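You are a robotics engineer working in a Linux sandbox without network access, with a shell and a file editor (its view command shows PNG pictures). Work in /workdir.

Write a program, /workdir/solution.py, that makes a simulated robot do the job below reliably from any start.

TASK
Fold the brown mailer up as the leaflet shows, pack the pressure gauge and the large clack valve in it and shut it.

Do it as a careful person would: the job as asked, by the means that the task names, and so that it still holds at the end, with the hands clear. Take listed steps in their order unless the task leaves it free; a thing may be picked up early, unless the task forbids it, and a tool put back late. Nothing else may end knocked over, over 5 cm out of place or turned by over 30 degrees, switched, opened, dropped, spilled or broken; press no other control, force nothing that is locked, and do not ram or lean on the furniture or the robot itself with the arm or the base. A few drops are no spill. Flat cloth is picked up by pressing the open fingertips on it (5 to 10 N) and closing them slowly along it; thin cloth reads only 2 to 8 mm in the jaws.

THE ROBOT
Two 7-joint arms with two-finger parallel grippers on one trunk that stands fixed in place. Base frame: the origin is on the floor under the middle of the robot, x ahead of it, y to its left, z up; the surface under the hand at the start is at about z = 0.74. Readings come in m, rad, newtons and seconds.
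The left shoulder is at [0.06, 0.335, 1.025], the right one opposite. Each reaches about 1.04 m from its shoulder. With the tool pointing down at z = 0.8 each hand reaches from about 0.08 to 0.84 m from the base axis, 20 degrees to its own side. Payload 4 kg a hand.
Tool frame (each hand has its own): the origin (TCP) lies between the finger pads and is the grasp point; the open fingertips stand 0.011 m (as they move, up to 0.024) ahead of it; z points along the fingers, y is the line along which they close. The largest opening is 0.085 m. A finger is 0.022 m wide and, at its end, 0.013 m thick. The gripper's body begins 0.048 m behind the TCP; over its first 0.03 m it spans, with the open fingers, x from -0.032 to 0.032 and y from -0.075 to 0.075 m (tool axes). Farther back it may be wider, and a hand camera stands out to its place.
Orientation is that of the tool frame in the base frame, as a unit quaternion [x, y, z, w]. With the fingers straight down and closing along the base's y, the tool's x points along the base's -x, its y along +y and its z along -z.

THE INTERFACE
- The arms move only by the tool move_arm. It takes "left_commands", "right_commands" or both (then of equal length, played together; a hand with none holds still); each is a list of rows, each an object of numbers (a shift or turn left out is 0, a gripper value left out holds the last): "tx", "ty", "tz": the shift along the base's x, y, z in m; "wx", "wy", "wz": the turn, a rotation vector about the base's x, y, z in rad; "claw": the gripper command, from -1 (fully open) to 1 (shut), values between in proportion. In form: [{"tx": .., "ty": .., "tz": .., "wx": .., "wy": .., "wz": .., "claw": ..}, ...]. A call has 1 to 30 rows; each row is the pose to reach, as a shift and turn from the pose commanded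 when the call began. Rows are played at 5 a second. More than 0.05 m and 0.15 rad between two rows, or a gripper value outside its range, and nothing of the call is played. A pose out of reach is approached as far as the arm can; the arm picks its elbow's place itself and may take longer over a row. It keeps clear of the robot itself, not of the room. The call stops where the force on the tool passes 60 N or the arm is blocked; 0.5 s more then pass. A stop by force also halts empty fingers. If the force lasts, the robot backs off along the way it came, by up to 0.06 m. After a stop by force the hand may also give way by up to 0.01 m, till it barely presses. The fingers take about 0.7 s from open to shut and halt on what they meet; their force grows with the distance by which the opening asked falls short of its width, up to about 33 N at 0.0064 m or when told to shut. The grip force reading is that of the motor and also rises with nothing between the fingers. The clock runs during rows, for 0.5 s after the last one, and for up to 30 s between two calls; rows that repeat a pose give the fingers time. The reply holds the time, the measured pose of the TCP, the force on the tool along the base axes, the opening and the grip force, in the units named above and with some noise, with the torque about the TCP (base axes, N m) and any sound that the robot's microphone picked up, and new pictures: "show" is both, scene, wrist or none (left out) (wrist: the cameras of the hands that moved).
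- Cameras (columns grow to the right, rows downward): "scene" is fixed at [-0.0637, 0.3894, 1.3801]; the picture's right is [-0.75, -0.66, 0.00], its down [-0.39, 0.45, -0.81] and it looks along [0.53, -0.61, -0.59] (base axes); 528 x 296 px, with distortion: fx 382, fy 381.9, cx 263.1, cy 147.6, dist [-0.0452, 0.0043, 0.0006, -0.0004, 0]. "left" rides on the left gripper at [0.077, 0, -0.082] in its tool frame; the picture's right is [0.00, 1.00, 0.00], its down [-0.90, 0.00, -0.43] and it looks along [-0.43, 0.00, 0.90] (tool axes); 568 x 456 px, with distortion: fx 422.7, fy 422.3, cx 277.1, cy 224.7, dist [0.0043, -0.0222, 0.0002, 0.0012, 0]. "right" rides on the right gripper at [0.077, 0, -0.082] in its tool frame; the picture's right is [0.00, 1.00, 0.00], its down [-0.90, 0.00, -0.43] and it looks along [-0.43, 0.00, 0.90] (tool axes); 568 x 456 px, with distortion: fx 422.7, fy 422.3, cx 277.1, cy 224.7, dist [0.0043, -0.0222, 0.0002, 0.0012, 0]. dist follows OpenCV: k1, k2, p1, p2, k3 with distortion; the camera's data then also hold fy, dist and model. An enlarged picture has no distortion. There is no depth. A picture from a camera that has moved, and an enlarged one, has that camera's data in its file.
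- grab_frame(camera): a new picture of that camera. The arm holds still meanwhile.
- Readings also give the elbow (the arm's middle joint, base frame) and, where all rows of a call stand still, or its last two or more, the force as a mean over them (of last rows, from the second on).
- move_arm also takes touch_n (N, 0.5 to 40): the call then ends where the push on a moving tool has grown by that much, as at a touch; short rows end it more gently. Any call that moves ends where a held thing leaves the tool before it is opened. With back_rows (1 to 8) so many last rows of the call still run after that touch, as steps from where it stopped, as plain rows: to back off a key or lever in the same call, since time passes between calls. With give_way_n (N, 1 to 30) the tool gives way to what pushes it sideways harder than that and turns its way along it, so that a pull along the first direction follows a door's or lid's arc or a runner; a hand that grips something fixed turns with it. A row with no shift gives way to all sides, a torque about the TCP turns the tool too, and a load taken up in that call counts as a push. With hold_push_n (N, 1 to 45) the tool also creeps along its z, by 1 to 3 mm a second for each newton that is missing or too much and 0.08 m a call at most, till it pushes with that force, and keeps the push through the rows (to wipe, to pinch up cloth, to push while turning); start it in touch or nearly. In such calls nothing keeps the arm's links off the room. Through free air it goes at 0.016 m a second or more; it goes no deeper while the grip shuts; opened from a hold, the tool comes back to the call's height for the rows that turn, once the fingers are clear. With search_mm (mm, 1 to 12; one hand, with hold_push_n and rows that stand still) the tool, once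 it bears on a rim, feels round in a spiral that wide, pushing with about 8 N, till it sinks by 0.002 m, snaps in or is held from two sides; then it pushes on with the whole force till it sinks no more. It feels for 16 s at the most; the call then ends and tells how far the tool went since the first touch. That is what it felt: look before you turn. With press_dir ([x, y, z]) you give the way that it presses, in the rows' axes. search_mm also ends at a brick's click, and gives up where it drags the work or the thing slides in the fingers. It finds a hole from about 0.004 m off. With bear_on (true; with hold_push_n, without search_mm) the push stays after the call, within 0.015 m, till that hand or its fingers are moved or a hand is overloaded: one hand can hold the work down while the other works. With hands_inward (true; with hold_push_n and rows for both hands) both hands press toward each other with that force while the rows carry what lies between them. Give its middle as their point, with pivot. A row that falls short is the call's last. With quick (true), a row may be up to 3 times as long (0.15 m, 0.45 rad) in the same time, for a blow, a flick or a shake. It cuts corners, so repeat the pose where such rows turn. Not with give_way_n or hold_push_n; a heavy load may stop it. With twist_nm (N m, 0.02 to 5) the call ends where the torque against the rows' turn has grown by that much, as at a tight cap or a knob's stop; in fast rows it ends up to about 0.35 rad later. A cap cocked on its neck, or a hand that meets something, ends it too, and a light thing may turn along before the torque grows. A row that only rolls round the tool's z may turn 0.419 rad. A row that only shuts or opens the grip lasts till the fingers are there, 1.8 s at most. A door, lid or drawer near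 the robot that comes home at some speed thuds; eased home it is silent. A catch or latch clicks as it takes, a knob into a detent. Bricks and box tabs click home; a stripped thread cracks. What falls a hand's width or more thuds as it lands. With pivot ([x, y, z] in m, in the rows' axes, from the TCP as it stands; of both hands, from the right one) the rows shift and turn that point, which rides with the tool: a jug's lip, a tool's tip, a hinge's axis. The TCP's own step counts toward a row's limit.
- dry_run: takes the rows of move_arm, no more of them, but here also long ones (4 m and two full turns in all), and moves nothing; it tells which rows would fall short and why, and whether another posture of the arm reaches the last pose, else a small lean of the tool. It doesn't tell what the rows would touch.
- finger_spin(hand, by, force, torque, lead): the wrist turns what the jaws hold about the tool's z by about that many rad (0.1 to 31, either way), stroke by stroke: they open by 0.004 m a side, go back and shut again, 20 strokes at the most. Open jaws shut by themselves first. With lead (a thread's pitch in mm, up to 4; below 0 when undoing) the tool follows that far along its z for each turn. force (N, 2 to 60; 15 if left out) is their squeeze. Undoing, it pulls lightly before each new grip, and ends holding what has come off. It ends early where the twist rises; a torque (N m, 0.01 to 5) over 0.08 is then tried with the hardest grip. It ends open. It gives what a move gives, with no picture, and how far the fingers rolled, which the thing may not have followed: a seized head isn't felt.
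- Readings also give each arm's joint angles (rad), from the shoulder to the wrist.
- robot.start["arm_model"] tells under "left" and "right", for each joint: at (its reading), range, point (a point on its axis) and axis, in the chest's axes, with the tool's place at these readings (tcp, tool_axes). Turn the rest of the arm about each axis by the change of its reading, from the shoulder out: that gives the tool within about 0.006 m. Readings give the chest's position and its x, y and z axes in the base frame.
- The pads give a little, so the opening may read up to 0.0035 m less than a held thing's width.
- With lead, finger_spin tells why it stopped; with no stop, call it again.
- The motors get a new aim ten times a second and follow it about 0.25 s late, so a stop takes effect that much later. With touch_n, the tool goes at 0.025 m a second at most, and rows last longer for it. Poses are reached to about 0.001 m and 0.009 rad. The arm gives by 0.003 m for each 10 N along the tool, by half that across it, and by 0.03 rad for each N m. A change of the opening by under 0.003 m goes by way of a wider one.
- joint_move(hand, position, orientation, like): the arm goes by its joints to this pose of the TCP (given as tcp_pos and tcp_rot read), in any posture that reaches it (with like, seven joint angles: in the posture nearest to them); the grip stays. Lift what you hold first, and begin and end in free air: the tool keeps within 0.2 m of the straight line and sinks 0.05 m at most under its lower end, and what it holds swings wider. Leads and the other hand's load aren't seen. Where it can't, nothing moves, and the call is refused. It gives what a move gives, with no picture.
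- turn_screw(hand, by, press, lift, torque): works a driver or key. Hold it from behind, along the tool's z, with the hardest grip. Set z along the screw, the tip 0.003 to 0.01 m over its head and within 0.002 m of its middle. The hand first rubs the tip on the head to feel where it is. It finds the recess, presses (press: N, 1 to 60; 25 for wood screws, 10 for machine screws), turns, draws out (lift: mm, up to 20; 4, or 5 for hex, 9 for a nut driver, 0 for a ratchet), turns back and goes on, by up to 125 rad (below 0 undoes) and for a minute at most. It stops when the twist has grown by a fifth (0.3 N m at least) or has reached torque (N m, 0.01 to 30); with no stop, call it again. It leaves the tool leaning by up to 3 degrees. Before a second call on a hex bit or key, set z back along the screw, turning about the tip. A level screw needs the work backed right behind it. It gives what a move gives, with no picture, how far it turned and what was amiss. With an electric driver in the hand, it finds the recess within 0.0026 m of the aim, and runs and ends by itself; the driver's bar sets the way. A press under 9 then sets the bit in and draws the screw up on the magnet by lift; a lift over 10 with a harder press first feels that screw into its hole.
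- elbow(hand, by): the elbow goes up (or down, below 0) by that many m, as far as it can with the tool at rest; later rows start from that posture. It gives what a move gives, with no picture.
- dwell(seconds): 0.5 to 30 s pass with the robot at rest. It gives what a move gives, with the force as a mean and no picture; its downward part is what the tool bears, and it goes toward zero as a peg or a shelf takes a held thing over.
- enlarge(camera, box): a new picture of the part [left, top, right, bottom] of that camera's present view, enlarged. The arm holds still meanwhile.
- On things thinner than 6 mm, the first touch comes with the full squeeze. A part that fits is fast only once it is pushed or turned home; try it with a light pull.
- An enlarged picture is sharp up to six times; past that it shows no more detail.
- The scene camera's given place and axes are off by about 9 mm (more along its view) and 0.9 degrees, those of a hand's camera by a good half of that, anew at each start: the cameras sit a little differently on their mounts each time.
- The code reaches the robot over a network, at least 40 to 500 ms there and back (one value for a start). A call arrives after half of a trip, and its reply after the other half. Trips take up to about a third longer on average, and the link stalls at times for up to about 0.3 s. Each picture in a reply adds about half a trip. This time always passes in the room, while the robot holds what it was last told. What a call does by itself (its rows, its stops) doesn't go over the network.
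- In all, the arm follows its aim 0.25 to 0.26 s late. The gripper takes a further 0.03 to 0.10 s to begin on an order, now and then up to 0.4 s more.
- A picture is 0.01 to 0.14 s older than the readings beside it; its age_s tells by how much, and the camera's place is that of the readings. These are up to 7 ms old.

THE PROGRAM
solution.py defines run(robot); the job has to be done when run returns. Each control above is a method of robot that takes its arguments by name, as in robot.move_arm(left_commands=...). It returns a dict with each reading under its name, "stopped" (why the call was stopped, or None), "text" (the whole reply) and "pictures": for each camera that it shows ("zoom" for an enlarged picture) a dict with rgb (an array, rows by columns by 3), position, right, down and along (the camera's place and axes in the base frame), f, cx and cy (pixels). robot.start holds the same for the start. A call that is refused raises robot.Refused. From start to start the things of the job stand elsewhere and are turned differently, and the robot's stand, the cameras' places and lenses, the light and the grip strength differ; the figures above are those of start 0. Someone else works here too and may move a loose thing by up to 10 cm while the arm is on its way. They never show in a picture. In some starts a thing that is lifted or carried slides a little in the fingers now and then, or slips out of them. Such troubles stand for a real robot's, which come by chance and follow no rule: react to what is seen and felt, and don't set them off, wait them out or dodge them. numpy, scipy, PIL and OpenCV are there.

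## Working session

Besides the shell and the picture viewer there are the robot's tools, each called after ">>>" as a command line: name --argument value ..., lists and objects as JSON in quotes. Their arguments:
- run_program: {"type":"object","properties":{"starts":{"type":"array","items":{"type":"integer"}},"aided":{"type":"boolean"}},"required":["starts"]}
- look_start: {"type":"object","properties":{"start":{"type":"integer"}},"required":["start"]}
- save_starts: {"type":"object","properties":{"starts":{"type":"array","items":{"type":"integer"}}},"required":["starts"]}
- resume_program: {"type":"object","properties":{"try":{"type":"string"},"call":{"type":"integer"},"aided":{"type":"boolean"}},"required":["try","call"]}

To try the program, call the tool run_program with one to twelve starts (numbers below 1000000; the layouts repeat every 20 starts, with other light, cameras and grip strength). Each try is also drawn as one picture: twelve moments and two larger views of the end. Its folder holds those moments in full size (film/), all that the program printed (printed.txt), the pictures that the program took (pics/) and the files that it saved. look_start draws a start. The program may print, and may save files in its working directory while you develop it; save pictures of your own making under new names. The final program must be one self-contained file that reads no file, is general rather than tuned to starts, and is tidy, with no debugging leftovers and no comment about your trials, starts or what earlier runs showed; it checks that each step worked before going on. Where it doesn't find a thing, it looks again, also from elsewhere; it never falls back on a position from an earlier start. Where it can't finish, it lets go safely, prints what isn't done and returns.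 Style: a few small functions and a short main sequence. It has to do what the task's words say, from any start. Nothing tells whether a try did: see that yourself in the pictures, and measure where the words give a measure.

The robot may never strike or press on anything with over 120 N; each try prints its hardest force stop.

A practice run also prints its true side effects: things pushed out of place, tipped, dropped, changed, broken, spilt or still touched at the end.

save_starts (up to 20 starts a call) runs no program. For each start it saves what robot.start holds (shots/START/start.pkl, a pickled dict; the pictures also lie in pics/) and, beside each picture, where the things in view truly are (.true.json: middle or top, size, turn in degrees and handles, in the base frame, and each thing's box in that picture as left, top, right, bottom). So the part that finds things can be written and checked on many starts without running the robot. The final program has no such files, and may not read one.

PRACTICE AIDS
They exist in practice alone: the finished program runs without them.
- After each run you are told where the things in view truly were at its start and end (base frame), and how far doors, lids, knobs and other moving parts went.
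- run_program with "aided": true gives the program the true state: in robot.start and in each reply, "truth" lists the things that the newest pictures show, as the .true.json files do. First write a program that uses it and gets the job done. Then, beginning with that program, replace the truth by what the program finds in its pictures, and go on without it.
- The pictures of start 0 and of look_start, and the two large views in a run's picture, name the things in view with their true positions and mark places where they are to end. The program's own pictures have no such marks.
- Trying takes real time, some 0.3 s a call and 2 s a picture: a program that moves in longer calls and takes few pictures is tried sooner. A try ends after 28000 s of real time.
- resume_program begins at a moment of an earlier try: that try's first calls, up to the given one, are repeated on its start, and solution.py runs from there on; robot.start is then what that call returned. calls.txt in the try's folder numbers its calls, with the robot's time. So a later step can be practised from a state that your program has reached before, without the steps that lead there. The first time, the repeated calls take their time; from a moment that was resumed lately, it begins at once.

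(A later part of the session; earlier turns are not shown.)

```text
truly, parts that move: brown mailer back wall turns from 90 (shut) to 0 (open) degrees: -0 at the start, -0 to 148.1 on the way, 91.3 at the end; brown mailer lid turns from 90 (shut) to 0 (open) degrees: -0 at the start, -1 to 90.8 on the way, 90.7 at the end; brown mailer right back ear turns from 90 (shut) to 0 (open) degrees: 0 at the start, -27.8 to 148.9 on the way, 89.4 at the end; brown mailer right lid wing turns from 90 (shut) to 0 (open) degrees: 0 at the start, 0 to 154.1 on the way, 89.5 at the end; brown mailer left back ear turns from 90 (shut) to 0 (open) degrees: 0 at the start, -27.8 to 148 on the way, 89.5 at the end; brown mailer left lid wing turns from 90 (shut) to 0 (open) degrees: 0 at the start, 0 to 172 on the way, 95.3 at the end; brown mailer tuck flap turns from 90 (shut) to 0 (open) degrees: -0 at the start, -0 to 109.3 on the way, 88.7 at the end; brown mailer right outer wall turns from 90 (shut) to 0 (open) degrees: -0 at the start, -0.1 to 90.4 on the way, 89.5 at the end
The mailer is folded, packed and shut.

start 123: the program ran to its end; ended at 736 s after 290 calls; force stops 0; side effects: none; picture: runs/084_start123/film.png
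truly, at the start (base frame, m): brown mailer middle [0.481, -0.114, 0.741], turned -103.0 degrees; pressure gauge middle [0.705, 0.145, 0.748], turned 177.0 degrees; brown mailer inside top [0.485, -0.115, 0.743], turned -103.0 degrees; large clack valve middle [0.428, 0.094, 0.749], turned -97.0 degrees; whistle disc middle [0.559, 0.293, 0.758], turned -90.0 degrees; whistle bowl middle [0.627, 0.295, 0.799], turned -90.0 degrees; brown mailer left inner wall middle [0.522, 0.063, 0.741], turned to -0.0 degrees (shut 90.0, open 0.0); brown mailer right outer wall middle [0.456, -0.225, 0.741], turned to -0.0 degrees (shut 90.0, open 0.0); brown mailer right wall top middle [0.448, -0.258, 0.741], turned to -0.0 degrees (shut 90.0, open 0.0); brown mailer right back ear middle [0.537, -0.232, 0.741], turned to 0.0 degrees (shut 90.0, open 0.0); brown mailer right inner wall middle [0.441, -0.29, 0.741], turned to -0.0 degrees (shut 90.0, open 0.0); brown mailer left wall top middle [0.514, 0.03, 0.741], turned to -0.0 degrees (shut 90.0, open 0.0); copper washer middle [0.563, 0.35, 0.759], turned -90.0 degrees; brown mailer right front ear middle [0.38, -0.196, 0.741], turned to -0.0 degrees (shut 90.0, open 0.0); brown mailer left outer wall middle [0.507, -0.003, 0.741], turned to -0.0 degrees (shut 90.0, open 0.0); brown mailer back wall middle [0.561, -0.132, 0.741], turned to -0.0 degrees (shut 90.0, open 0.0)
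truly, at the end (base frame, m): brown mailer middle [0.438, -0.123, 0.741], turned -92.0 degrees; brown mailer left wall top middle [0.441, -0.043, 0.803], turned to 85.9 degrees (shut 90.0, open 0.0); brown mailer left outer wall middle [0.441, -0.04, 0.772], turned to 89.6 degrees (shut 90.0, open 0.0); brown mailer left lid wing middle [0.441, -0.053, 0.778], turned to 94.3 degrees (shut 90.0, open 0.0); brown mailer left inner wall middle [0.44, -0.047, 0.773], turned to 93.4 degrees (shut 90.0, open 0.0); brown mailer left front ear middle [0.409, -0.042, 0.772], turned to 89.4 degrees (shut 90.0, open 0.0); brown mailer lid middle [0.438, -0.123, 0.8], turned to 91.3 degrees (shut 90.0, open 0.0); brown mailer back wall middle [0.489, -0.125, 0.772], turned to 91.3 degrees (shut 90.0, open 0.0); brown mailer tuck flap middle [0.389, -0.121, 0.771], turned to 88.1 degrees (shut 90.0, open 0.0); brown mailer front wall middle [0.384, -0.121, 0.772], turned to 85.4 degrees (shut 90.0, open 0.0); brown mailer right wall top middle [0.435, -0.203, 0.803], turned to 86.2 degrees (shut 90.0, open 0.0); brown mailer right front ear middle [0.404, -0.202, 0.772], turned to 89.4 degrees (shut 90.0, open 0.0); brown mailer right outer wall middle [0.435, -0.206, 0.772], turned to 89.5 degrees (shut 90.0, open 0.0); brown mailer right inner wall middle [0.435, -0.199, 0.773], turned to 93.1 degrees (shut 90.0, open 0.0); whistle disc middle [0.559, 0.293, 0.758], turned -90.0 degrees; whistle bowl middle [0.627, 0.295, 0.799], turned -90.0 degrees
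truly, parts that move: brown mailer left inner wall turns from 90 (shut) to 0 (open) degrees: -0 at the start, -0 to 102.3 on the way, 93.4 at the end; brown mailer right outer wall turns from 90 (shut) to 0 (open) degrees: -0 at the start, -0.1 to 90.4 on the way, 89.5 at the end; brown mailer right wall top turns from 90 (shut) to 0 (open) degrees: -0 at the start, -1.5 to 96.7 on the way, 86.2 at the end; brown mailer right back ear turns from 90 (shut) to 0 (open) degrees: 0 at the start, -29.4 to 148.2 on the way, 89.4 at the end; brown mailer right inner wall turns from 90 (shut) to 0 (open) degrees: -0 at the start, -0 to 109.6 on the way, 93.1 at the end; brown mailer left wall top turns from 90 (shut) to 0 (open) degrees: -0 at the start, -1.1 to 96.6 on the way, 85.9 at the end; brown mailer right front ear turns from 90 (shut) to 0 (open) degrees: -0 at the start, -27.9 to 152.6 on the way, 89.4 at the end; brown mailer left outer wall turns from 90 (shut) to 0 (open) degrees: -0 at the start, -0.8 to 90.4 on the way, 89.6 at the end
The mailer is folded, packed and shut.
```

```bash
cd /workdir; ls runs/084_start112/pics | tail -8; cat runs/084_start1*/printed.txt | sort | uniq -c; grep -il -E 'thud|crack' runs/084_*/calls.txt; tail -3 runs/084_start112/calls.txt | cut -c1-200
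python3 - <<'E'
import glob,cv2,numpy as np
tiles=[]
for d in sorted(glob.glob('runs/084_start*')):
    P=sorted(glob.glob(d+'/pics/*_left.png'))
    if len(P)<2: print('no pictures',d); continue
    a,b=(cv2.resize(cv2.imread(p),(284,228),interpolation=cv2.INTER_AREA) for p in P[-2:])
    t=np.hstack([a,b]); cv2.putText(t,d[-3:],(5,20),0,0.7,(255,255,255),2); tiles.append(t)
if len(tiles)==12: cv2.imwrite('my/end084.png',np.vstack([np.hstack(tiles[k:k+3]) for k in range(0,12,3)]))
E
```

```text
309_right.json
309_right.png
337_left.json
337_left.png
337_right.json
337_right.png
360_left.json
360_left.png
     12 The mailer is folded, packed and shut.
311 774.5 s move_arm
312 778.5 s move_arm
313 779.4 s move_arm
```

View /workdir/my/end084.png

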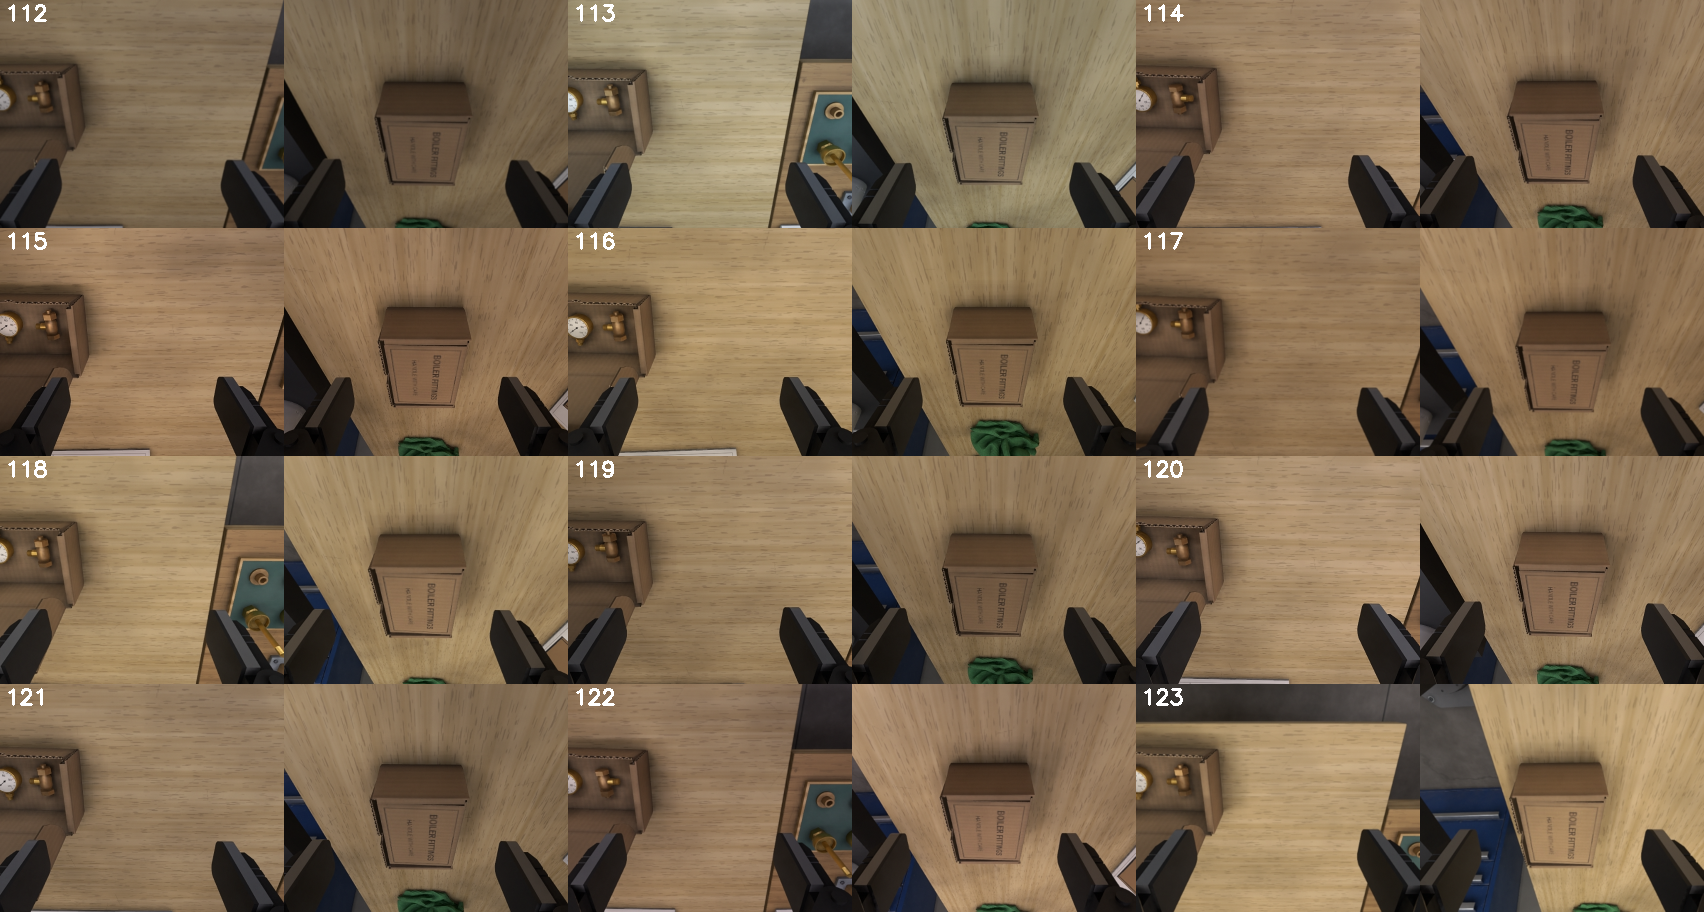

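>>> run_program --starts '[124,125,126,127,128,129,130,131]'

```text
start 124: the program ran to its end; ended at 806 s after 314 calls; force stops 0; side effects: none; picture: runs/085_start124/film.png
truly, at the start (base frame, m): brown mailer middle [0.408, -0.259, 0.741], turned -99.0 degrees; pressure gauge middle [0.456, 0.113, 0.748], turned -128.0 degrees; brown mailer inside top [0.412, -0.26, 0.743], turned -99.0 degrees; large clack valve middle [0.393, 0.026, 0.749], turned -164.0 degrees; brown mailer right back ear middle [0.472, -0.373, 0.741], turned to 0.0 degrees (shut 90.0, open 0.0); brown mailer right lid wing middle [0.554, -0.378, 0.741], turned to 0.0 degrees (shut 90.0, open 0.0); brown mailer back wall middle [0.49, -0.272, 0.741], turned to -0.0 degrees (shut 90.0, open 0.0); whistle bowl middle [0.477, 0.245, 0.799], turned -90.0 degrees; brown mailer lid middle [0.569, -0.284, 0.741], turned to -0.0 degrees (shut 90.0, open 0.0); brown mailer right outer wall middle [0.391, -0.372, 0.741], turned to -0.0 degrees (shut 90.0, open 0.0); brown mailer right wall top middle [0.386, -0.405, 0.741], turned to -0.0 degrees (shut 90.0, open 0.0); brown mailer right inner wall middle [0.381, -0.438, 0.741], turned to -0.0 degrees (shut 90.0, open 0.0); brown mailer tuck flap middle [0.645, -0.296, 0.741], turned to -0.0 degrees (shut 90.0, open 0.0); whistle bell middle [0.483, 0.315, 0.773], turned -90.0 degrees; brown mailer right front ear middle [0.313, -0.348, 0.741], turned to -0.0 degrees (shut 90.0, open 0.0); brown mailer left inner wall middle [0.436, -0.081, 0.741], turned to -0.0 degrees (shut 90.0, open 0.0)
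truly, at the end (base frame, m): brown mailer middle [0.397, -0.13, 0.741], turned -91.0 degrees; brown mailer left wall top middle [0.398, -0.049, 0.803], turned to 86.1 degrees (shut 90.0, open 0.0); brown mailer left outer wall middle [0.398, -0.046, 0.772], turned to 89.5 degrees (shut 90.0, open 0.0); brown mailer left lid wing middle [0.402, -0.059, 0.779], turned to 92.7 degrees (shut 90.0, open 0.0); brown mailer left front ear middle [0.367, -0.049, 0.772], turned to 89.4 degrees (shut 90.0, open 0.0); brown mailer lid middle [0.401, -0.13, 0.801], turned to 93.3 degrees (shut 90.0, open 0.0); brown mailer tuck flap middle [0.35, -0.129, 0.773], turned to 85.7 degrees (shut 90.0, open 0.0); brown mailer back wall middle [0.45, -0.13, 0.772], turned to 88.0 degrees (shut 90.0, open 0.0); brown mailer front wall middle [0.344, -0.129, 0.772], turned to 85.7 degrees (shut 90.0, open 0.0); brown mailer right wall top middle [0.397, -0.21, 0.803], turned to 88.7 degrees (shut 90.0, open 0.0); brown mailer right front ear middle [0.366, -0.21, 0.772], turned to 89.4 degrees (shut 90.0, open 0.0); brown mailer right outer wall middle [0.397, -0.213, 0.772], turned to 89.5 degrees (shut 90.0, open 0.0); brown mailer right inner wall middle [0.397, -0.206, 0.773], turned to 90.6 degrees (shut 90.0, open 0.0); whistle disc middle [0.409, 0.243, 0.758], turned -90.0 degrees; whistle bowl middle [0.477, 0.245, 0.799], turned -90.0 degrees; copper washer middle [0.413, 0.3, 0.759], turned -90.0 degrees
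truly, parts that move: brown mailer right back ear turns from 90 (shut) to 0 (open) degrees: 0 at the start, -27.8 to 148.3 on the way, 89.4 at the end; brown mailer right lid wing turns from 90 (shut) to 0 (open) degrees: 0 at the start, 0 to 154.9 on the way, 89.5 at the end; brown mailer back wall turns from 90 (shut) to 0 (open) degrees: -0 at the start, -0 to 148.3 on the way, 88 at the end; brown mailer lid turns from 90 (shut) to 0 (open) degrees: -0 at the start, -1.4 to 93.4 on the way, 93.3 at the end; brown mailer right outer wall turns from 90 (shut) to 0 (open) degrees: -0 at the start, -0.1 to 90.4 on the way, 89.5 at the end; brown mailer right wall top turns from 90 (shut) to 0 (open) degrees: -0 at the start, -1.5 to 97.4 on the way, 88.7 at the end; brown mailer right inner wall turns from 90 (shut) to 0 (open) degrees: -0 at the start, -0 to 108.4 on the way, 90.6 at the end; brown mailer tuck flap turns from 90 (shut) to 0 (open) degrees: -0 at the start, -0 to 110.1 on the way, 85.7 at the end
The mailer is folded, packed and shut.

start 125: the program ran to its end; ended at 740 s after 282 calls; force stops 0; side effects: none; picture: runs/085_start125/film.png
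truly, at the start (base frame, m): brown mailer middle [0.456, 0.004, 0.741], turned -120.0 degrees; pressure gauge middle [0.401, 0.263, 0.748], turned -79.0 degrees; brown mailer inside top [0.459, 0.002, 0.743], turned -120.0 degrees; large clack valve middle [0.351, 0.155, 0.749], turned 26.0 degrees; brown mailer right lid wing middle [0.55, -0.158, 0.741], turned to 0.0 degrees (shut 90.0, open 0.0); brown mailer right back ear middle [0.475, -0.125, 0.741], turned to 0.0 degrees (shut 90.0, open 0.0); brown mailer lid middle [0.597, -0.076, 0.741], turned to -0.0 degrees (shut 90.0, open 0.0); brown mailer back wall middle [0.527, -0.037, 0.741], turned to -0.0 degrees (shut 90.0, open 0.0); brown mailer right outer wall middle [0.399, -0.095, 0.741], turned to -0.0 degrees (shut 90.0, open 0.0); brown mailer tuck flap middle [0.664, -0.114, 0.741], turned to -0.0 degrees (shut 90.0, open 0.0); brown mailer right wall top middle [0.383, -0.125, 0.741], turned to -0.0 degrees (shut 90.0, open 0.0); brown mailer right inner wall middle [0.366, -0.153, 0.741], turned to -0.0 degrees (shut 90.0, open 0.0); brown mailer left lid wing middle [0.643, 0.006, 0.741], turned to 0.0 degrees (shut 90.0, open 0.0); brown mailer left back ear middle [0.576, 0.053, 0.741], turned to 0.0 degrees (shut 90.0, open 0.0); brown mailer right front ear middle [0.335, -0.046, 0.741], turned to -0.0 degrees (shut 90.0, open 0.0); whistle bowl middle [0.527, 0.395, 0.799], turned -90.0 degrees
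truly, at the end (base frame, m): brown mailer middle [0.429, -0.123, 0.741], turned -92.0 degrees; brown mailer left wall top middle [0.432, -0.042, 0.803], turned to 87.1 degrees (shut 90.0, open 0.0); brown mailer left outer wall middle [0.432, -0.039, 0.772], turned to 89.5 degrees (shut 90.0, open 0.0); brown mailer left lid wing middle [0.432, -0.051, 0.778], turned to 90.7 degrees (shut 90.0, open 0.0); brown mailer left inner wall middle [0.432, -0.046, 0.773], turned to 92.2 degrees (shut 90.0, open 0.0); brown mailer lid middle [0.429, -0.123, 0.801], turned to 90.8 degrees (shut 90.0, open 0.0); brown mailer tuck flap middle [0.38, -0.121, 0.772], turned to 88.7 degrees (shut 90.0, open 0.0); brown mailer back wall middle [0.48, -0.124, 0.772], turned to 91.3 degrees (shut 90.0, open 0.0); brown mailer front wall middle [0.376, -0.121, 0.772], turned to 86.9 degrees (shut 90.0, open 0.0); brown mailer right wall top middle [0.427, -0.203, 0.803], turned to 90.2 degrees (shut 90.0, open 0.0); brown mailer right front ear middle [0.396, -0.202, 0.772], turned to 89.4 degrees (shut 90.0, open 0.0); brown mailer right outer wall middle [0.427, -0.206, 0.772], turned to 89.5 degrees (shut 90.0, open 0.0); brown mailer right lid wing middle [0.428, -0.195, 0.778], turned to 89.1 degrees (shut 90.0, open 0.0); brown mailer right inner wall middle [0.427, -0.199, 0.773], turned to 89.2 degrees (shut 90.0, open 0.0); green t-shirt middle [0.457, -0.559, 0.773]; whistle disc middle [0.459, 0.393, 0.758], turned -90.0 degrees
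truly, parts that move: brown mailer right lid wing turns from 90 (shut) to 0 (open) degrees: 0 at the start, -0.1 to 154.2 on the way, 89.1 at the end; brown mailer right back ear turns from 90 (shut) to 0 (open) degrees: 0 at the start, -27.8 to 152.7 on the way, 89.4 at the end; brown mailer lid turns from 90 (shut) to 0 (open) degrees: -0 at the start, -1.4 to 90.9 on the way, 90.8 at the end; brown mailer back wall turns from 90 (shut) to 0 (open) degrees: -0 at the start, -0 to 148.2 on the way, 91.3 at the end; brown mailer right outer wall turns from 90 (shut) to 0 (open) degrees: -0 at the start, -0.1 to 90.4 on the way, 89.5 at the end; brown mailer tuck flap turns from 90 (shut) to 0 (open) degrees: -0 at the start, -0 to 110.1 on the way, 88.7 at the end; brown mailer right wall top turns from 90 (shut) to 0 (open) degrees: -0 at the start, -1.1 to 98 on the way, 90.2 at the end; brown mailer right inner wall turns from 90 (shut) to 0 (open) degrees: -0 at the start, -0 to 108.3 on the way, 89.2 at the end
The mailer is folded, packed and shut.

start 126: the program ran to its end; ended at 734 s after 283 calls; force stops 0; side effects: none; picture: runs/085_start126/film.png
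truly, at the start (base frame, m): brown mailer middle [0.345, -0.204, 0.741], turned -68.0 degrees; pressure gauge middle [0.505, 0.029, 0.748], turned 154.0 degrees; brown mailer inside top [0.349, -0.203, 0.743], turned -68.0 degrees; large clack valve middle [0.445, 0.187, 0.749], turned -87.0 degrees; brown mailer right back ear middle [0.458, -0.269, 0.741], turned to 0.0 degrees (shut 90.0, open 0.0); brown mailer right lid wing middle [0.531, -0.231, 0.741], turned to 0.0 degrees (shut 90.0, open 0.0); brown mailer right outer wall middle [0.388, -0.31, 0.741], turned to -0.0 degrees (shut 90.0, open 0.0); brown mailer right wall top middle [0.401, -0.341, 0.741], turned to -0.0 degrees (shut 90.0, open 0.0); brown mailer back wall middle [0.422, -0.173, 0.741], turned to -0.0 degrees (shut 90.0, open 0.0); brown mailer right inner wall middle [0.413, -0.372, 0.741], turned to -0.0 degrees (shut 90.0, open 0.0); brown mailer lid middle [0.496, -0.143, 0.741], turned to -0.0 degrees (shut 90.0, open 0.0); brown mailer right front ear middle [0.309, -0.329, 0.741], turned to -0.0 degrees (shut 90.0, open 0.0); brown mailer tuck flap middle [0.567, -0.115, 0.741], turned to -0.0 degrees (shut 90.0, open 0.0); brown mailer front wall middle [0.27, -0.234, 0.741], turned to 0.0 degrees (shut 90.0, open 0.0); brown mailer left back ear middle [0.382, -0.079, 0.741], turned to 0.0 degrees (shut 90.0, open 0.0); brown mailer left lid wing middle [0.461, -0.056, 0.741], turned to 0.0 degrees (shut 90.0, open 0.0)
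truly, at the end (base frame, m): brown mailer left wall top middle [0.386, -0.049, 0.803], turned to 87.6 degrees (shut 90.0, open 0.0); brown mailer left outer wall middle [0.386, -0.046, 0.772], turned to 89.5 degrees (shut 90.0, open 0.0); brown mailer left lid wing middle [0.387, -0.057, 0.778], turned to 89.1 degrees (shut 90.0, open 0.0); brown mailer left inner wall middle [0.386, -0.053, 0.773], turned to 91.7 degrees (shut 90.0, open 0.0); brown mailer left front ear middle [0.355, -0.05, 0.772], turned to 89.4 degrees (shut 90.0, open 0.0); brown mailer lid middle [0.388, -0.13, 0.8], turned to 91.3 degrees (shut 90.0, open 0.0); brown mailer tuck flap middle [0.339, -0.131, 0.771], turned to 88.2 degrees (shut 90.0, open 0.0); brown mailer back wall middle [0.438, -0.129, 0.772], turned to 91.3 degrees (shut 90.0, open 0.0); brown mailer front wall middle [0.334, -0.131, 0.772], turned to 85.7 degrees (shut 90.0, open 0.0); brown mailer right wall top middle [0.389, -0.21, 0.803], turned to 87.4 degrees (shut 90.0, open 0.0); brown mailer right front ear middle [0.358, -0.21, 0.772], turned to 89.4 degrees (shut 90.0, open 0.0); brown mailer right outer wall middle [0.389, -0.213, 0.772], turned to 89.5 degrees (shut 90.0, open 0.0); brown mailer right inner wall middle [0.389, -0.206, 0.773], turned to 91.9 degrees (shut 90.0, open 0.0); whistle disc middle [0.409, 0.343, 0.758], turned -90.0 degrees; whistle bowl middle [0.477, 0.345, 0.799], turned -90.0 degrees; green t-shirt middle [0.407, -0.609, 0.773]
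truly, parts that move: brown mailer right back ear turns from 90 (shut) to 0 (open) degrees: 0 at the start, -27.9 to 147.6 on the way, 89.4 at the end; brown mailer right lid wing turns from 90 (shut) to 0 (open) degrees: 0 at the start, 0 to 155.6 on the way, 89.8 at the end; brown mailer right outer wall turns from 90 (shut) to 0 (open) degrees: -0 at the start, -0 to 90.4 on the way, 89.5 at the end; brown mailer right wall top turns from 90 (shut) to 0 (open) degrees: -0 at the start, -1.4 to 97.4 on the way, 87.4 at the end; brown mailer back wall turns from 90 (shut) to 0 (open) degrees: -0 at the start, -0 to 148.4 on the way, 91.3 at the end; brown mailer right inner wall turns from 90 (shut) to 0 (open) degrees: -0 at the start, -0 to 99.2 on the way, 91.9 at the end; brown mailer lid turns from 90 (shut) to 0 (open) degrees: -0 at the start, -0.9 to 91.4 on the way, 91.3 at the end; brown mailer right front ear turns from 90 (shut) to 0 (open) degrees: -0 at the start, -27.2 to 149.4 on the way, 89.4 at the end
The mailer is folded, packed and shut.

start 127: the program ran to its end; ended at 704 s after 288 calls; force stops 0; side effects: none; picture: runs/085_start127/film.png
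truly, at the start (base frame, m): brown mailer middle [0.451, -0.131, 0.741], turned -124.0 degrees; pressure gauge middle [0.351, 0.188, 0.748], turned -100.0 degrees; brown mailer inside top [0.454, -0.133, 0.743], turned -124.0 degrees; large clack valve middle [0.473, 0.128, 0.749], turned -153.0 degrees; whistle bowl middle [0.527, 0.295, 0.799], turned -90.0 degrees; brown mailer right back ear middle [0.461, -0.261, 0.741], turned to 0.0 degrees (shut 90.0, open 0.0); brown mailer back wall middle [0.52, -0.177, 0.741], turned to -0.0 degrees (shut 90.0, open 0.0); whistle disc middle [0.459, 0.293, 0.758], turned -90.0 degrees; brown mailer right lid wing middle [0.534, -0.3, 0.741], turned to 0.0 degrees (shut 90.0, open 0.0); brown mailer lid middle [0.586, -0.221, 0.741], turned to -0.0 degrees (shut 90.0, open 0.0); brown mailer right outer wall middle [0.388, -0.226, 0.741], turned to -0.0 degrees (shut 90.0, open 0.0); whistle bell middle [0.533, 0.365, 0.773], turned -90.0 degrees; brown mailer right wall top middle [0.369, -0.254, 0.741], turned to -0.0 degrees (shut 90.0, open 0.0); copper washer middle [0.463, 0.35, 0.759], turned -90.0 degrees; brown mailer right inner wall middle [0.351, -0.282, 0.741], turned to -0.0 degrees (shut 90.0, open 0.0); brown mailer left back ear middle [0.575, -0.091, 0.741], turned to 0.0 degrees (shut 90.0, open 0.0)
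truly, at the end (base frame, m): brown mailer middle [0.436, -0.127, 0.741], turned -93.0 degrees; brown mailer left wall top middle [0.44, -0.047, 0.803], turned to 83.7 degrees (shut 90.0, open 0.0); brown mailer left lid wing middle [0.44, -0.056, 0.779], turned to 91.2 degrees (shut 90.0, open 0.0); brown mailer left outer wall middle [0.44, -0.044, 0.772], turned to 89.6 degrees (shut 90.0, open 0.0); brown mailer left front ear middle [0.408, -0.046, 0.772], turned to 89.4 degrees (shut 90.0, open 0.0); brown mailer lid middle [0.436, -0.127, 0.801], turned to 90.2 degrees (shut 90.0, open 0.0); brown mailer tuck flap middle [0.387, -0.125, 0.773], turned to 89.2 degrees (shut 90.0, open 0.0); brown mailer back wall middle [0.487, -0.129, 0.772], turned to 91.3 degrees (shut 90.0, open 0.0); brown mailer front wall middle [0.382, -0.125, 0.772], turned to 85.8 degrees (shut 90.0, open 0.0); brown mailer right wall top middle [0.432, -0.207, 0.803], turned to 88.0 degrees (shut 90.0, open 0.0); brown mailer right front ear middle [0.401, -0.206, 0.772], turned to 89.4 degrees (shut 90.0, open 0.0); brown mailer right outer wall middle [0.432, -0.211, 0.772], turned to 89.5 degrees (shut 90.0, open 0.0); brown mailer right inner wall middle [0.433, -0.203, 0.773], turned to 91.3 degrees (shut 90.0, open 0.0); whistle disc middle [0.459, 0.293, 0.758], turned -90.0 degrees; whistle bowl middle [0.527, 0.295, 0.799], turned -90.0 degrees; copper washer middle [0.463, 0.35, 0.759], turned -90.0 degrees
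truly, parts that move: brown mailer right back ear turns from 90 (shut) to 0 (open) degrees: 0 at the start, -27.8 to 152.3 on the way, 89.4 at the end; brown mailer back wall turns from 90 (shut) to 0 (open) degrees: -0 at the start, -0 to 148.3 on the way, 91.3 at the end; brown mailer right lid wing turns from 90 (shut) to 0 (open) degrees: 0 at the start, 0 to 159.7 on the way, 92.4 at the end; brown mailer lid turns from 90 (shut) to 0 (open) degrees: -0 at the start, -0.9 to 90.2 on the way, 90.2 at the end; brown mailer right outer wall turns from 90 (shut) to 0 (open) degrees: -0 at the start, -0.1 to 90.4 on the way, 89.5 at the end; brown mailer right wall top turns from 90 (shut) to 0 (open) degrees: -0 at the start, -1.4 to 97.7 on the way, 88 at the end; brown mailer right inner wall turns from 90 (shut) to 0 (open) degrees: -0 at the start, -0 to 106.9 on the way, 91.3 at the end; brown mailer left back ear turns from 90 (shut) to 0 (open) degrees: 0 at the start, -27.8 to 152 on the way, 89.5 at the end
The mailer is folded, packed and shut.

start 128: the program ran to its end; ended at 702 s after 264 calls; force stops 0; side effects: none; picture: runs/085_start128/film.png
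truly, at the start (base frame, m): brown mailer middle [0.313, -0.096, 0.741], turned -68.0 degrees; pressure gauge middle [0.52, 0.157, 0.748], turned -45.0 degrees; brown mailer inside top [0.316, -0.094, 0.743], turned -68.0 degrees; large clack valve middle [0.39, 0.278, 0.749], turned 11.0 degrees; brown mailer right lid wing middle [0.499, -0.121, 0.741], turned to 0.0 degrees (shut 90.0, open 0.0); brown mailer right back ear middle [0.426, -0.16, 0.741], turned to 0.0 degrees (shut 90.0, open 0.0); brown mailer lid middle [0.463, -0.034, 0.741], turned to -0.0 degrees (shut 90.0, open 0.0); mailer leaflet middle [0.773, -0.118, 0.873], turned -91.0 degrees; brown mailer tuck flap middle [0.534, -0.005, 0.741], turned to -0.0 degrees (shut 90.0, open 0.0); brown mailer back wall middle [0.389, -0.065, 0.741], turned to -0.0 degrees (shut 90.0, open 0.0); brown mailer right wall top middle [0.369, -0.233, 0.741], turned to -0.0 degrees (shut 90.0, open 0.0); brown mailer right outer wall middle [0.356, -0.201, 0.741], turned to -0.0 degrees (shut 90.0, open 0.0); brown mailer right inner wall middle [0.382, -0.263, 0.741], turned to -0.0 degrees (shut 90.0, open 0.0); whistle bowl middle [0.477, 0.395, 0.799], turned -90.0 degrees; brown mailer left lid wing middle [0.427, 0.053, 0.741], turned to 0.0 degrees (shut 90.0, open 0.0); whistle disc middle [0.409, 0.393, 0.758], turned -90.0 degrees
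truly, at the end (base frame, m): brown mailer middle [0.384, -0.132, 0.741], turned -90.0 degrees; brown mailer left wall top middle [0.384, -0.051, 0.803], turned to 86.2 degrees (shut 90.0, open 0.0); brown mailer left outer wall middle [0.384, -0.048, 0.772], turned to 89.6 degrees (shut 90.0, open 0.0); brown mailer left lid wing middle [0.385, -0.06, 0.778], turned to 92.2 degrees (shut 90.0, open 0.0); brown mailer left inner wall middle [0.384, -0.055, 0.773], turned to 93.1 degrees (shut 90.0, open 0.0); brown mailer left front ear middle [0.353, -0.051, 0.772], turned to 89.4 degrees (shut 90.0, open 0.0); brown mailer lid middle [0.384, -0.132, 0.8], turned to 91.3 degrees (shut 90.0, open 0.0); brown mailer tuck flap middle [0.335, -0.131, 0.771], turned to 88.2 degrees (shut 90.0, open 0.0); brown mailer front wall middle [0.33, -0.131, 0.772], turned to 85.8 degrees (shut 90.0, open 0.0); brown mailer back wall middle [0.435, -0.132, 0.772], turned to 91.3 degrees (shut 90.0, open 0.0); brown mailer right wall top middle [0.383, -0.212, 0.803], turned to 89.1 degrees (shut 90.0, open 0.0); brown mailer right front ear middle [0.352, -0.211, 0.772], turned to 89.4 degrees (shut 90.0, open 0.0); brown mailer right outer wall middle [0.383, -0.215, 0.772], turned to 89.5 degrees (shut 90.0, open 0.0); brown mailer right inner wall middle [0.383, -0.208, 0.773], turned to 90.2 degrees (shut 90.0, open 0.0); green t-shirt middle [0.407, -0.559, 0.773]; whistle disc middle [0.409, 0.393, 0.758], turned -90.0 degrees
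truly, parts that move: brown mailer right lid wing turns from 90 (shut) to 0 (open) degrees: 0 at the start, 0 to 155.2 on the way, 90.2 at the end; brown mailer right back ear turns from 90 (shut) to 0 (open) degrees: 0 at the start, -27.4 to 151.6 on the way, 89.4 at the end; brown mailer lid turns from 90 (shut) to 0 (open) degrees: -0 at the start, -1.3 to 91.4 on the way, 91.3 at the end; brown mailer tuck flap turns from 90 (shut) to 0 (open) degrees: -0 at the start, -0 to 108.6 on the way, 88.2 at the end; brown mailer back wall turns from 90 (shut) to 0 (open) degrees: -0 at the start, -0 to 147.8 on the way, 91.3 at the end; brown mailer right wall top turns from 90 (shut) to 0 (open) degrees: -0 at the start, -1 to 97.7 on the way, 89.1 at the end; brown mailer right outer wall turns from 90 (shut) to 0 (open) degrees: -0 at the start, -0.1 to 90.4 on the way, 89.5 at the end; brown mailer right inner wall turns from 90 (shut) to 0 (open) degrees: -0 at the start, -0 to 100.2 on the way, 90.2 at the end
The mailer is folded, packed and shut.

start 129: the program ran to its end; ended at 805 s after 318 calls; force stops 0; side effects: none; picture: runs/085_start129/film.png
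truly, at the start (base frame, m): brown mailer middle [0.44, -0.117, 0.741], turned 144.0 degrees; pressure gauge middle [0.433, 0.112, 0.748], turned -154.0 degrees; brown mailer inside top [0.438, -0.12, 0.743], turned 144.0 degrees; large clack valve middle [0.519, 0.014, 0.749], turned 178.0 degrees; whistle bowl middle [0.577, 0.245, 0.799], turned -90.0 degrees; whistle disc middle [0.509, 0.243, 0.758], turned -90.0 degrees; whistle bell middle [0.583, 0.315, 0.773], turned -90.0 degrees; copper washer middle [0.513, 0.3, 0.759], turned -90.0 degrees; valve bonnet middle [0.513, 0.365, 0.768], turned -90.0 degrees; spacer sleeve middle [0.583, 0.38, 0.771], turned -90.0 degrees; brown mailer left lid wing middle [0.419, -0.304, 0.741], turned to 0.0 degrees (shut 90.0, open 0.0); brown mailer left back ear middle [0.475, -0.243, 0.741], turned to 0.0 degrees (shut 90.0, open 0.0); brown mailer lid middle [0.344, -0.248, 0.741], turned to -0.0 degrees (shut 90.0, open 0.0); pivot pin middle [0.51, 0.43, 0.761], turned -90.0 degrees; brown mailer back wall middle [0.391, -0.183, 0.741], turned to -0.0 degrees (shut 90.0, open 0.0); brown mailer right front ear middle [0.405, 0.009, 0.741], turned to -0.0 degrees (shut 90.0, open 0.0)
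truly, at the end (base frame, m): brown mailer middle [0.437, -0.124, 0.741], turned -93.0 degrees; brown mailer left wall top middle [0.441, -0.044, 0.803], turned to 85.7 degrees (shut 90.0, open 0.0); brown mailer left outer wall middle [0.441, -0.04, 0.772], turned to 89.6 degrees (shut 90.0, open 0.0); brown mailer left lid wing middle [0.441, -0.052, 0.779], turned to 91.3 degrees (shut 90.0, open 0.0); brown mailer left inner wall middle [0.441, -0.047, 0.773], turned to 93.6 degrees (shut 90.0, open 0.0); brown mailer left front ear middle [0.41, -0.042, 0.772], turned to 89.4 degrees (shut 90.0, open 0.0); brown mailer lid middle [0.437, -0.124, 0.801], turned to 90.7 degrees (shut 90.0, open 0.0); brown mailer tuck flap middle [0.388, -0.121, 0.772], turned to 88.7 degrees (shut 90.0, open 0.0); brown mailer back wall middle [0.487, -0.127, 0.772], turned to 91.3 degrees (shut 90.0, open 0.0); brown mailer front wall middle [0.383, -0.121, 0.772], turned to 85.8 degrees (shut 90.0, open 0.0); brown mailer right wall top middle [0.432, -0.204, 0.803], turned to 89.0 degrees (shut 90.0, open 0.0); brown mailer right front ear middle [0.401, -0.202, 0.772], turned to 89.4 degrees (shut 90.0, open 0.0); brown mailer right outer wall middle [0.432, -0.207, 0.772], turned to 89.5 degrees (shut 90.0, open 0.0); brown mailer right inner wall middle [0.432, -0.2, 0.773], turned to 90.3 degrees (shut 90.0, open 0.0); whistle disc middle [0.509, 0.243, 0.758], turned -90.0 degrees; whistle bowl middle [0.577, 0.245, 0.799], turned -90.0 degrees
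truly, parts that move: brown mailer left lid wing turns from 90 (shut) to 0 (open) degrees: 0 at the start, 0 to 172 on the way, 91.3 at the end; brown mailer left back ear turns from 90 (shut) to 0 (open) degrees: 0 at the start, -28.5 to 148.8 on the way, 89.5 at the end; brown mailer lid turns from 90 (shut) to 0 (open) degrees: -0 at the start, -0.9 to 90.8 on the way, 90.7 at the end; brown mailer back wall turns from 90 (shut) to 0 (open) degrees: -0 at the start, -0.1 to 148.6 on the way, 91.3 at the end; brown mailer right front ear turns from 90 (shut) to 0 (open) degrees: -0 at the start, -27.9 to 149.2 on the way, 89.4 at the end; brown mailer left outer wall turns from 90 (shut) to 0 (open) degrees: -0 at the start, -0.3 to 90.4 on the way, 89.6 at the end; brown mailer tuck flap turns from 90 (shut) to 0 (open) degrees: -0 at the start, -0 to 109.7 on the way, 88.7 at the end; brown mailer right lid wing turns from 90 (shut) to 0 (open) degrees: -0 at the start, -0 to 153.8 on the way, 89 at the end
The mailer is folded, packed and shut.

start 130: the program ran to its end; ended at 798 s after 297 calls; force stops 0; side effects: none; picture: runs/085_start130/film.png
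truly, at the start (base frame, m): brown mailer middle [0.492, -0.15, 0.741], turned -96.0 degrees; pressure gauge middle [0.338, 0.173, 0.748], turned 37.0 degrees; brown mailer inside top [0.496, -0.151, 0.743], turned -96.0 degrees; large clack valve middle [0.559, 0.204, 0.749], turned -147.0 degrees; brown mailer right outer wall middle [0.481, -0.264, 0.741], turned to -0.0 degrees (shut 90.0, open 0.0); brown mailer back wall middle [0.574, -0.158, 0.741], turned to -0.0 degrees (shut 90.0, open 0.0); brown mailer right back ear middle [0.562, -0.26, 0.741], turned to 0.0 degrees (shut 90.0, open 0.0); brown mailer right wall top middle [0.478, -0.298, 0.741], turned to -0.0 degrees (shut 90.0, open 0.0); brown mailer front wall middle [0.411, -0.142, 0.741], turned to 0.0 degrees (shut 90.0, open 0.0); brown mailer right front ear middle [0.402, -0.244, 0.741], turned to -0.0 degrees (shut 90.0, open 0.0); brown mailer right inner wall middle [0.474, -0.33, 0.741], turned to -0.0 degrees (shut 90.0, open 0.0); brown mailer lid middle [0.654, -0.166, 0.741], turned to -0.0 degrees (shut 90.0, open 0.0); brown mailer right lid wing middle [0.645, -0.26, 0.741], turned to 0.0 degrees (shut 90.0, open 0.0); whistle bowl middle [0.577, 0.395, 0.799], turned -90.0 degrees; brown mailer left back ear middle [0.582, -0.056, 0.741], turned to 0.0 degrees (shut 90.0, open 0.0); brown mailer left outer wall middle [0.503, -0.037, 0.741], turned to -0.0 degrees (shut 90.0, open 0.0)
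truly, at the end (base frame, m): brown mailer left wall top middle [0.438, -0.046, 0.803], turned to 87.9 degrees (shut 90.0, open 0.0); brown mailer left lid wing middle [0.438, -0.056, 0.779], turned to 93.0 degrees (shut 90.0, open 0.0); brown mailer left outer wall middle [0.438, -0.043, 0.772], turned to 89.5 degrees (shut 90.0, open 0.0); brown mailer left front ear middle [0.406, -0.045, 0.772], turned to 89.4 degrees (shut 90.0, open 0.0); brown mailer lid middle [0.435, -0.126, 0.802], turned to 89.9 degrees (shut 90.0, open 0.0); brown mailer tuck flap middle [0.386, -0.124, 0.774], turned to 89.5 degrees (shut 90.0, open 0.0); brown mailer back wall middle [0.486, -0.128, 0.772], turned to 91.3 degrees (shut 90.0, open 0.0); brown mailer front wall middle [0.381, -0.124, 0.772], turned to 85.3 degrees (shut 90.0, open 0.0); brown mailer right wall top middle [0.432, -0.206, 0.803], turned to 87.8 degrees (shut 90.0, open 0.0); brown mailer right front ear middle [0.4, -0.205, 0.772], turned to 89.4 degrees (shut 90.0, open 0.0); brown mailer right lid wing middle [0.433, -0.199, 0.779], turned to 89.0 degrees (shut 90.0, open 0.0); brown mailer right outer wall middle [0.432, -0.21, 0.772], turned to 89.5 degrees (shut 90.0, open 0.0); brown mailer right inner wall middle [0.432, -0.203, 0.773], turned to 91.5 degrees (shut 90.0, open 0.0); green t-shirt middle [0.507, -0.559, 0.773]; whistle bowl middle [0.577, 0.395, 0.799], turned -90.0 degrees
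truly, parts that move: brown mailer right outer wall turns from 90 (shut) to 0 (open) degrees: -0 at the start, -0 to 90.4 on the way, 89.5 at the end; brown mailer back wall turns from 90 (shut) to 0 (open) degrees: -0 at the start, -0 to 147.8 on the way, 91.3 at the end; brown mailer right back ear turns from 90 (shut) to 0 (open) degrees: 0 at the start, -27.5 to 148.5 on the way, 89.4 at the end; brown mailer right wall top turns from 90 (shut) to 0 (open) degrees: -0 at the start, -1.1 to 97.1 on the way, 87.8 at the end; brown mailer front wall turns from 90 (shut) to 0 (open) degrees: 0 at the start, -0.2 to 146.3 on the way, 85.3 at the end; brown mailer right front ear turns from 90 (shut) to 0 (open) degrees: -0 at the start, -27.6 to 149.2 on the way, 89.4 at the end; brown mailer right inner wall turns from 90 (shut) to 0 (open) degrees: -0 at the start, -0 to 109.3 on the way, 91.5 at the end; brown mailer lid turns from 90 (shut) to 0 (open) degrees: -0 at the start, -1.3 to 89.9 on the way, 89.9 at the end
The mailer is folded, packed and shut.

start 131: the program ran to its end; ended at 772 s after 277 calls; force stops 0; side effects: none; picture: runs/085_start131/film.png
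truly, at the start (base frame, m): brown mailer middle [0.488, -0.144, 0.741], turned -133.0 degrees; pressure gauge middle [0.561, 0.157, 0.748], turned -107.0 degrees; brown mailer inside top [0.491, -0.147, 0.743], turned -133.0 degrees; large clack valve middle [0.509, 0.282, 0.749], turned -173.0 degrees; brown mailer right back ear middle [0.477, -0.274, 0.741], turned to 0.0 degrees (shut 90.0, open 0.0); brown mailer back wall middle [0.548, -0.2, 0.741], turned to -0.0 degrees (shut 90.0, open 0.0); brown mailer right outer wall middle [0.41, -0.227, 0.741], turned to -0.0 degrees (shut 90.0, open 0.0); brown mailer right lid wing middle [0.542, -0.324, 0.741], turned to 0.0 degrees (shut 90.0, open 0.0); brown mailer right wall top middle [0.387, -0.251, 0.741], turned to -0.0 degrees (shut 90.0, open 0.0); brown mailer lid middle [0.607, -0.255, 0.741], turned to -0.0 degrees (shut 90.0, open 0.0); brown mailer right inner wall middle [0.364, -0.275, 0.741], turned to -0.0 degrees (shut 90.0, open 0.0); brown mailer right front ear middle [0.36, -0.163, 0.741], turned to -0.0 degrees (shut 90.0, open 0.0); brown mailer front wall middle [0.429, -0.088, 0.741], turned to 0.0 degrees (shut 90.0, open 0.0); brown mailer left back ear middle [0.617, -0.125, 0.741], turned to 0.0 degrees (shut 90.0, open 0.0); whistle bowl middle [0.577, 0.395, 0.799], turned -90.0 degrees; brown mailer left outer wall middle [0.567, -0.061, 0.741], turned to -0.0 degrees (shut 90.0, open 0.0)
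truly, at the end (base frame, m): brown mailer left wall top middle [0.437, -0.046, 0.803], turned to 85.6 degrees (shut 90.0, open 0.0); brown mailer left lid wing middle [0.437, -0.054, 0.778], turned to 90.1 degrees (shut 90.0, open 0.0); brown mailer left outer wall middle [0.437, -0.043, 0.772], turned to 89.6 degrees (shut 90.0, open 0.0); brown mailer lid middle [0.433, -0.126, 0.801], turned to 90.7 degrees (shut 90.0, open 0.0); brown mailer tuck flap middle [0.384, -0.124, 0.772], turned to 88.7 degrees (shut 90.0, open 0.0); brown mailer back wall middle [0.484, -0.129, 0.772], turned to 91.2 degrees (shut 90.0, open 0.0); brown mailer front wall middle [0.38, -0.124, 0.772], turned to 86.4 degrees (shut 90.0, open 0.0); brown mailer right wall top middle [0.43, -0.206, 0.803], turned to 87.7 degrees (shut 90.0, open 0.0); brown mailer right front ear middle [0.399, -0.205, 0.772], turned to 89.4 degrees (shut 90.0, open 0.0); brown mailer right outer wall middle [0.43, -0.21, 0.772], turned to 89.5 degrees (shut 90.0, open 0.0); brown mailer right inner wall middle [0.43, -0.203, 0.773], turned to 91.6 degrees (shut 90.0, open 0.0); green t-shirt middle [0.507, -0.559, 0.773]
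truly, parts that move: brown mailer right back ear turns from 90 (shut) to 0 (open) degrees: 0 at the start, -27.3 to 153.2 on the way, 89.4 at the end; brown mailer back wall turns from 90 (shut) to 0 (open) degrees: -0 at the start, -0 to 147.7 on the way, 91.2 at the end; brown mailer right outer wall turns from 90 (shut) to 0 (open) degrees: -0 at the start, -0.1 to 90 on the way, 89.5 at the end; brown mailer right lid wing turns from 90 (shut) to 0 (open) degrees: 0 at the start, 0 to 155.2 on the way, 89.9 at the end; brown mailer right wall top turns from 90 (shut) to 0 (open) degrees: -0 at the start, -1.2 to 97.9 on the way, 87.7 at the end; brown mailer lid turns from 90 (shut) to 0 (open) degrees: -0 at the start, -0.7 to 90.8 on the way, 90.7 at the end; brown mailer right inner wall turns from 90 (shut) to 0 (open) degrees: -0 at the start, -0 to 109.1 on the way, 91.6 at the end; brown mailer right front ear turns from 90 (shut) to 0 (open) degrees: -0 at the start, -27.9 to 150.9 on the way, 89.4 at the end
The mailer is folded, packed and shut.
```

```bash
cd /workdir; cmp solution.py dev/sol084_final.py && echo unchanged; python3 - <<'E'
import glob,cv2,numpy as np
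tiles=[]
for d in sorted(glob.glob('runs/085_start*')):
    P=sorted(glob.glob(d+'/pics/*_left.png'))
    a,b=(cv2.resize(cv2.imread(p),(250,200),interpolation=cv2.INTER_AREA) for p in P[-2:])
    t=np.hstack([a[:,:130],b[:,50:200]]); cv2.putText(t,d[-3:],(5,20),0,0.7,(255,255,255),2); tiles.append(t)
cv2.imwrite('my/end085.png',np.vstack([np.hstack(tiles[k:k+4]) for k in (0,4)]))
E
```

```text
unchanged
```

View /workdir/my/end085.png

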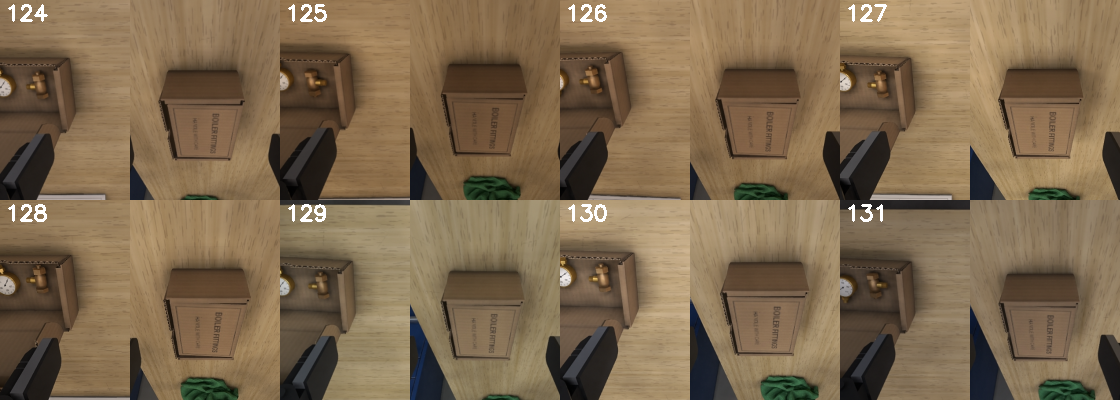

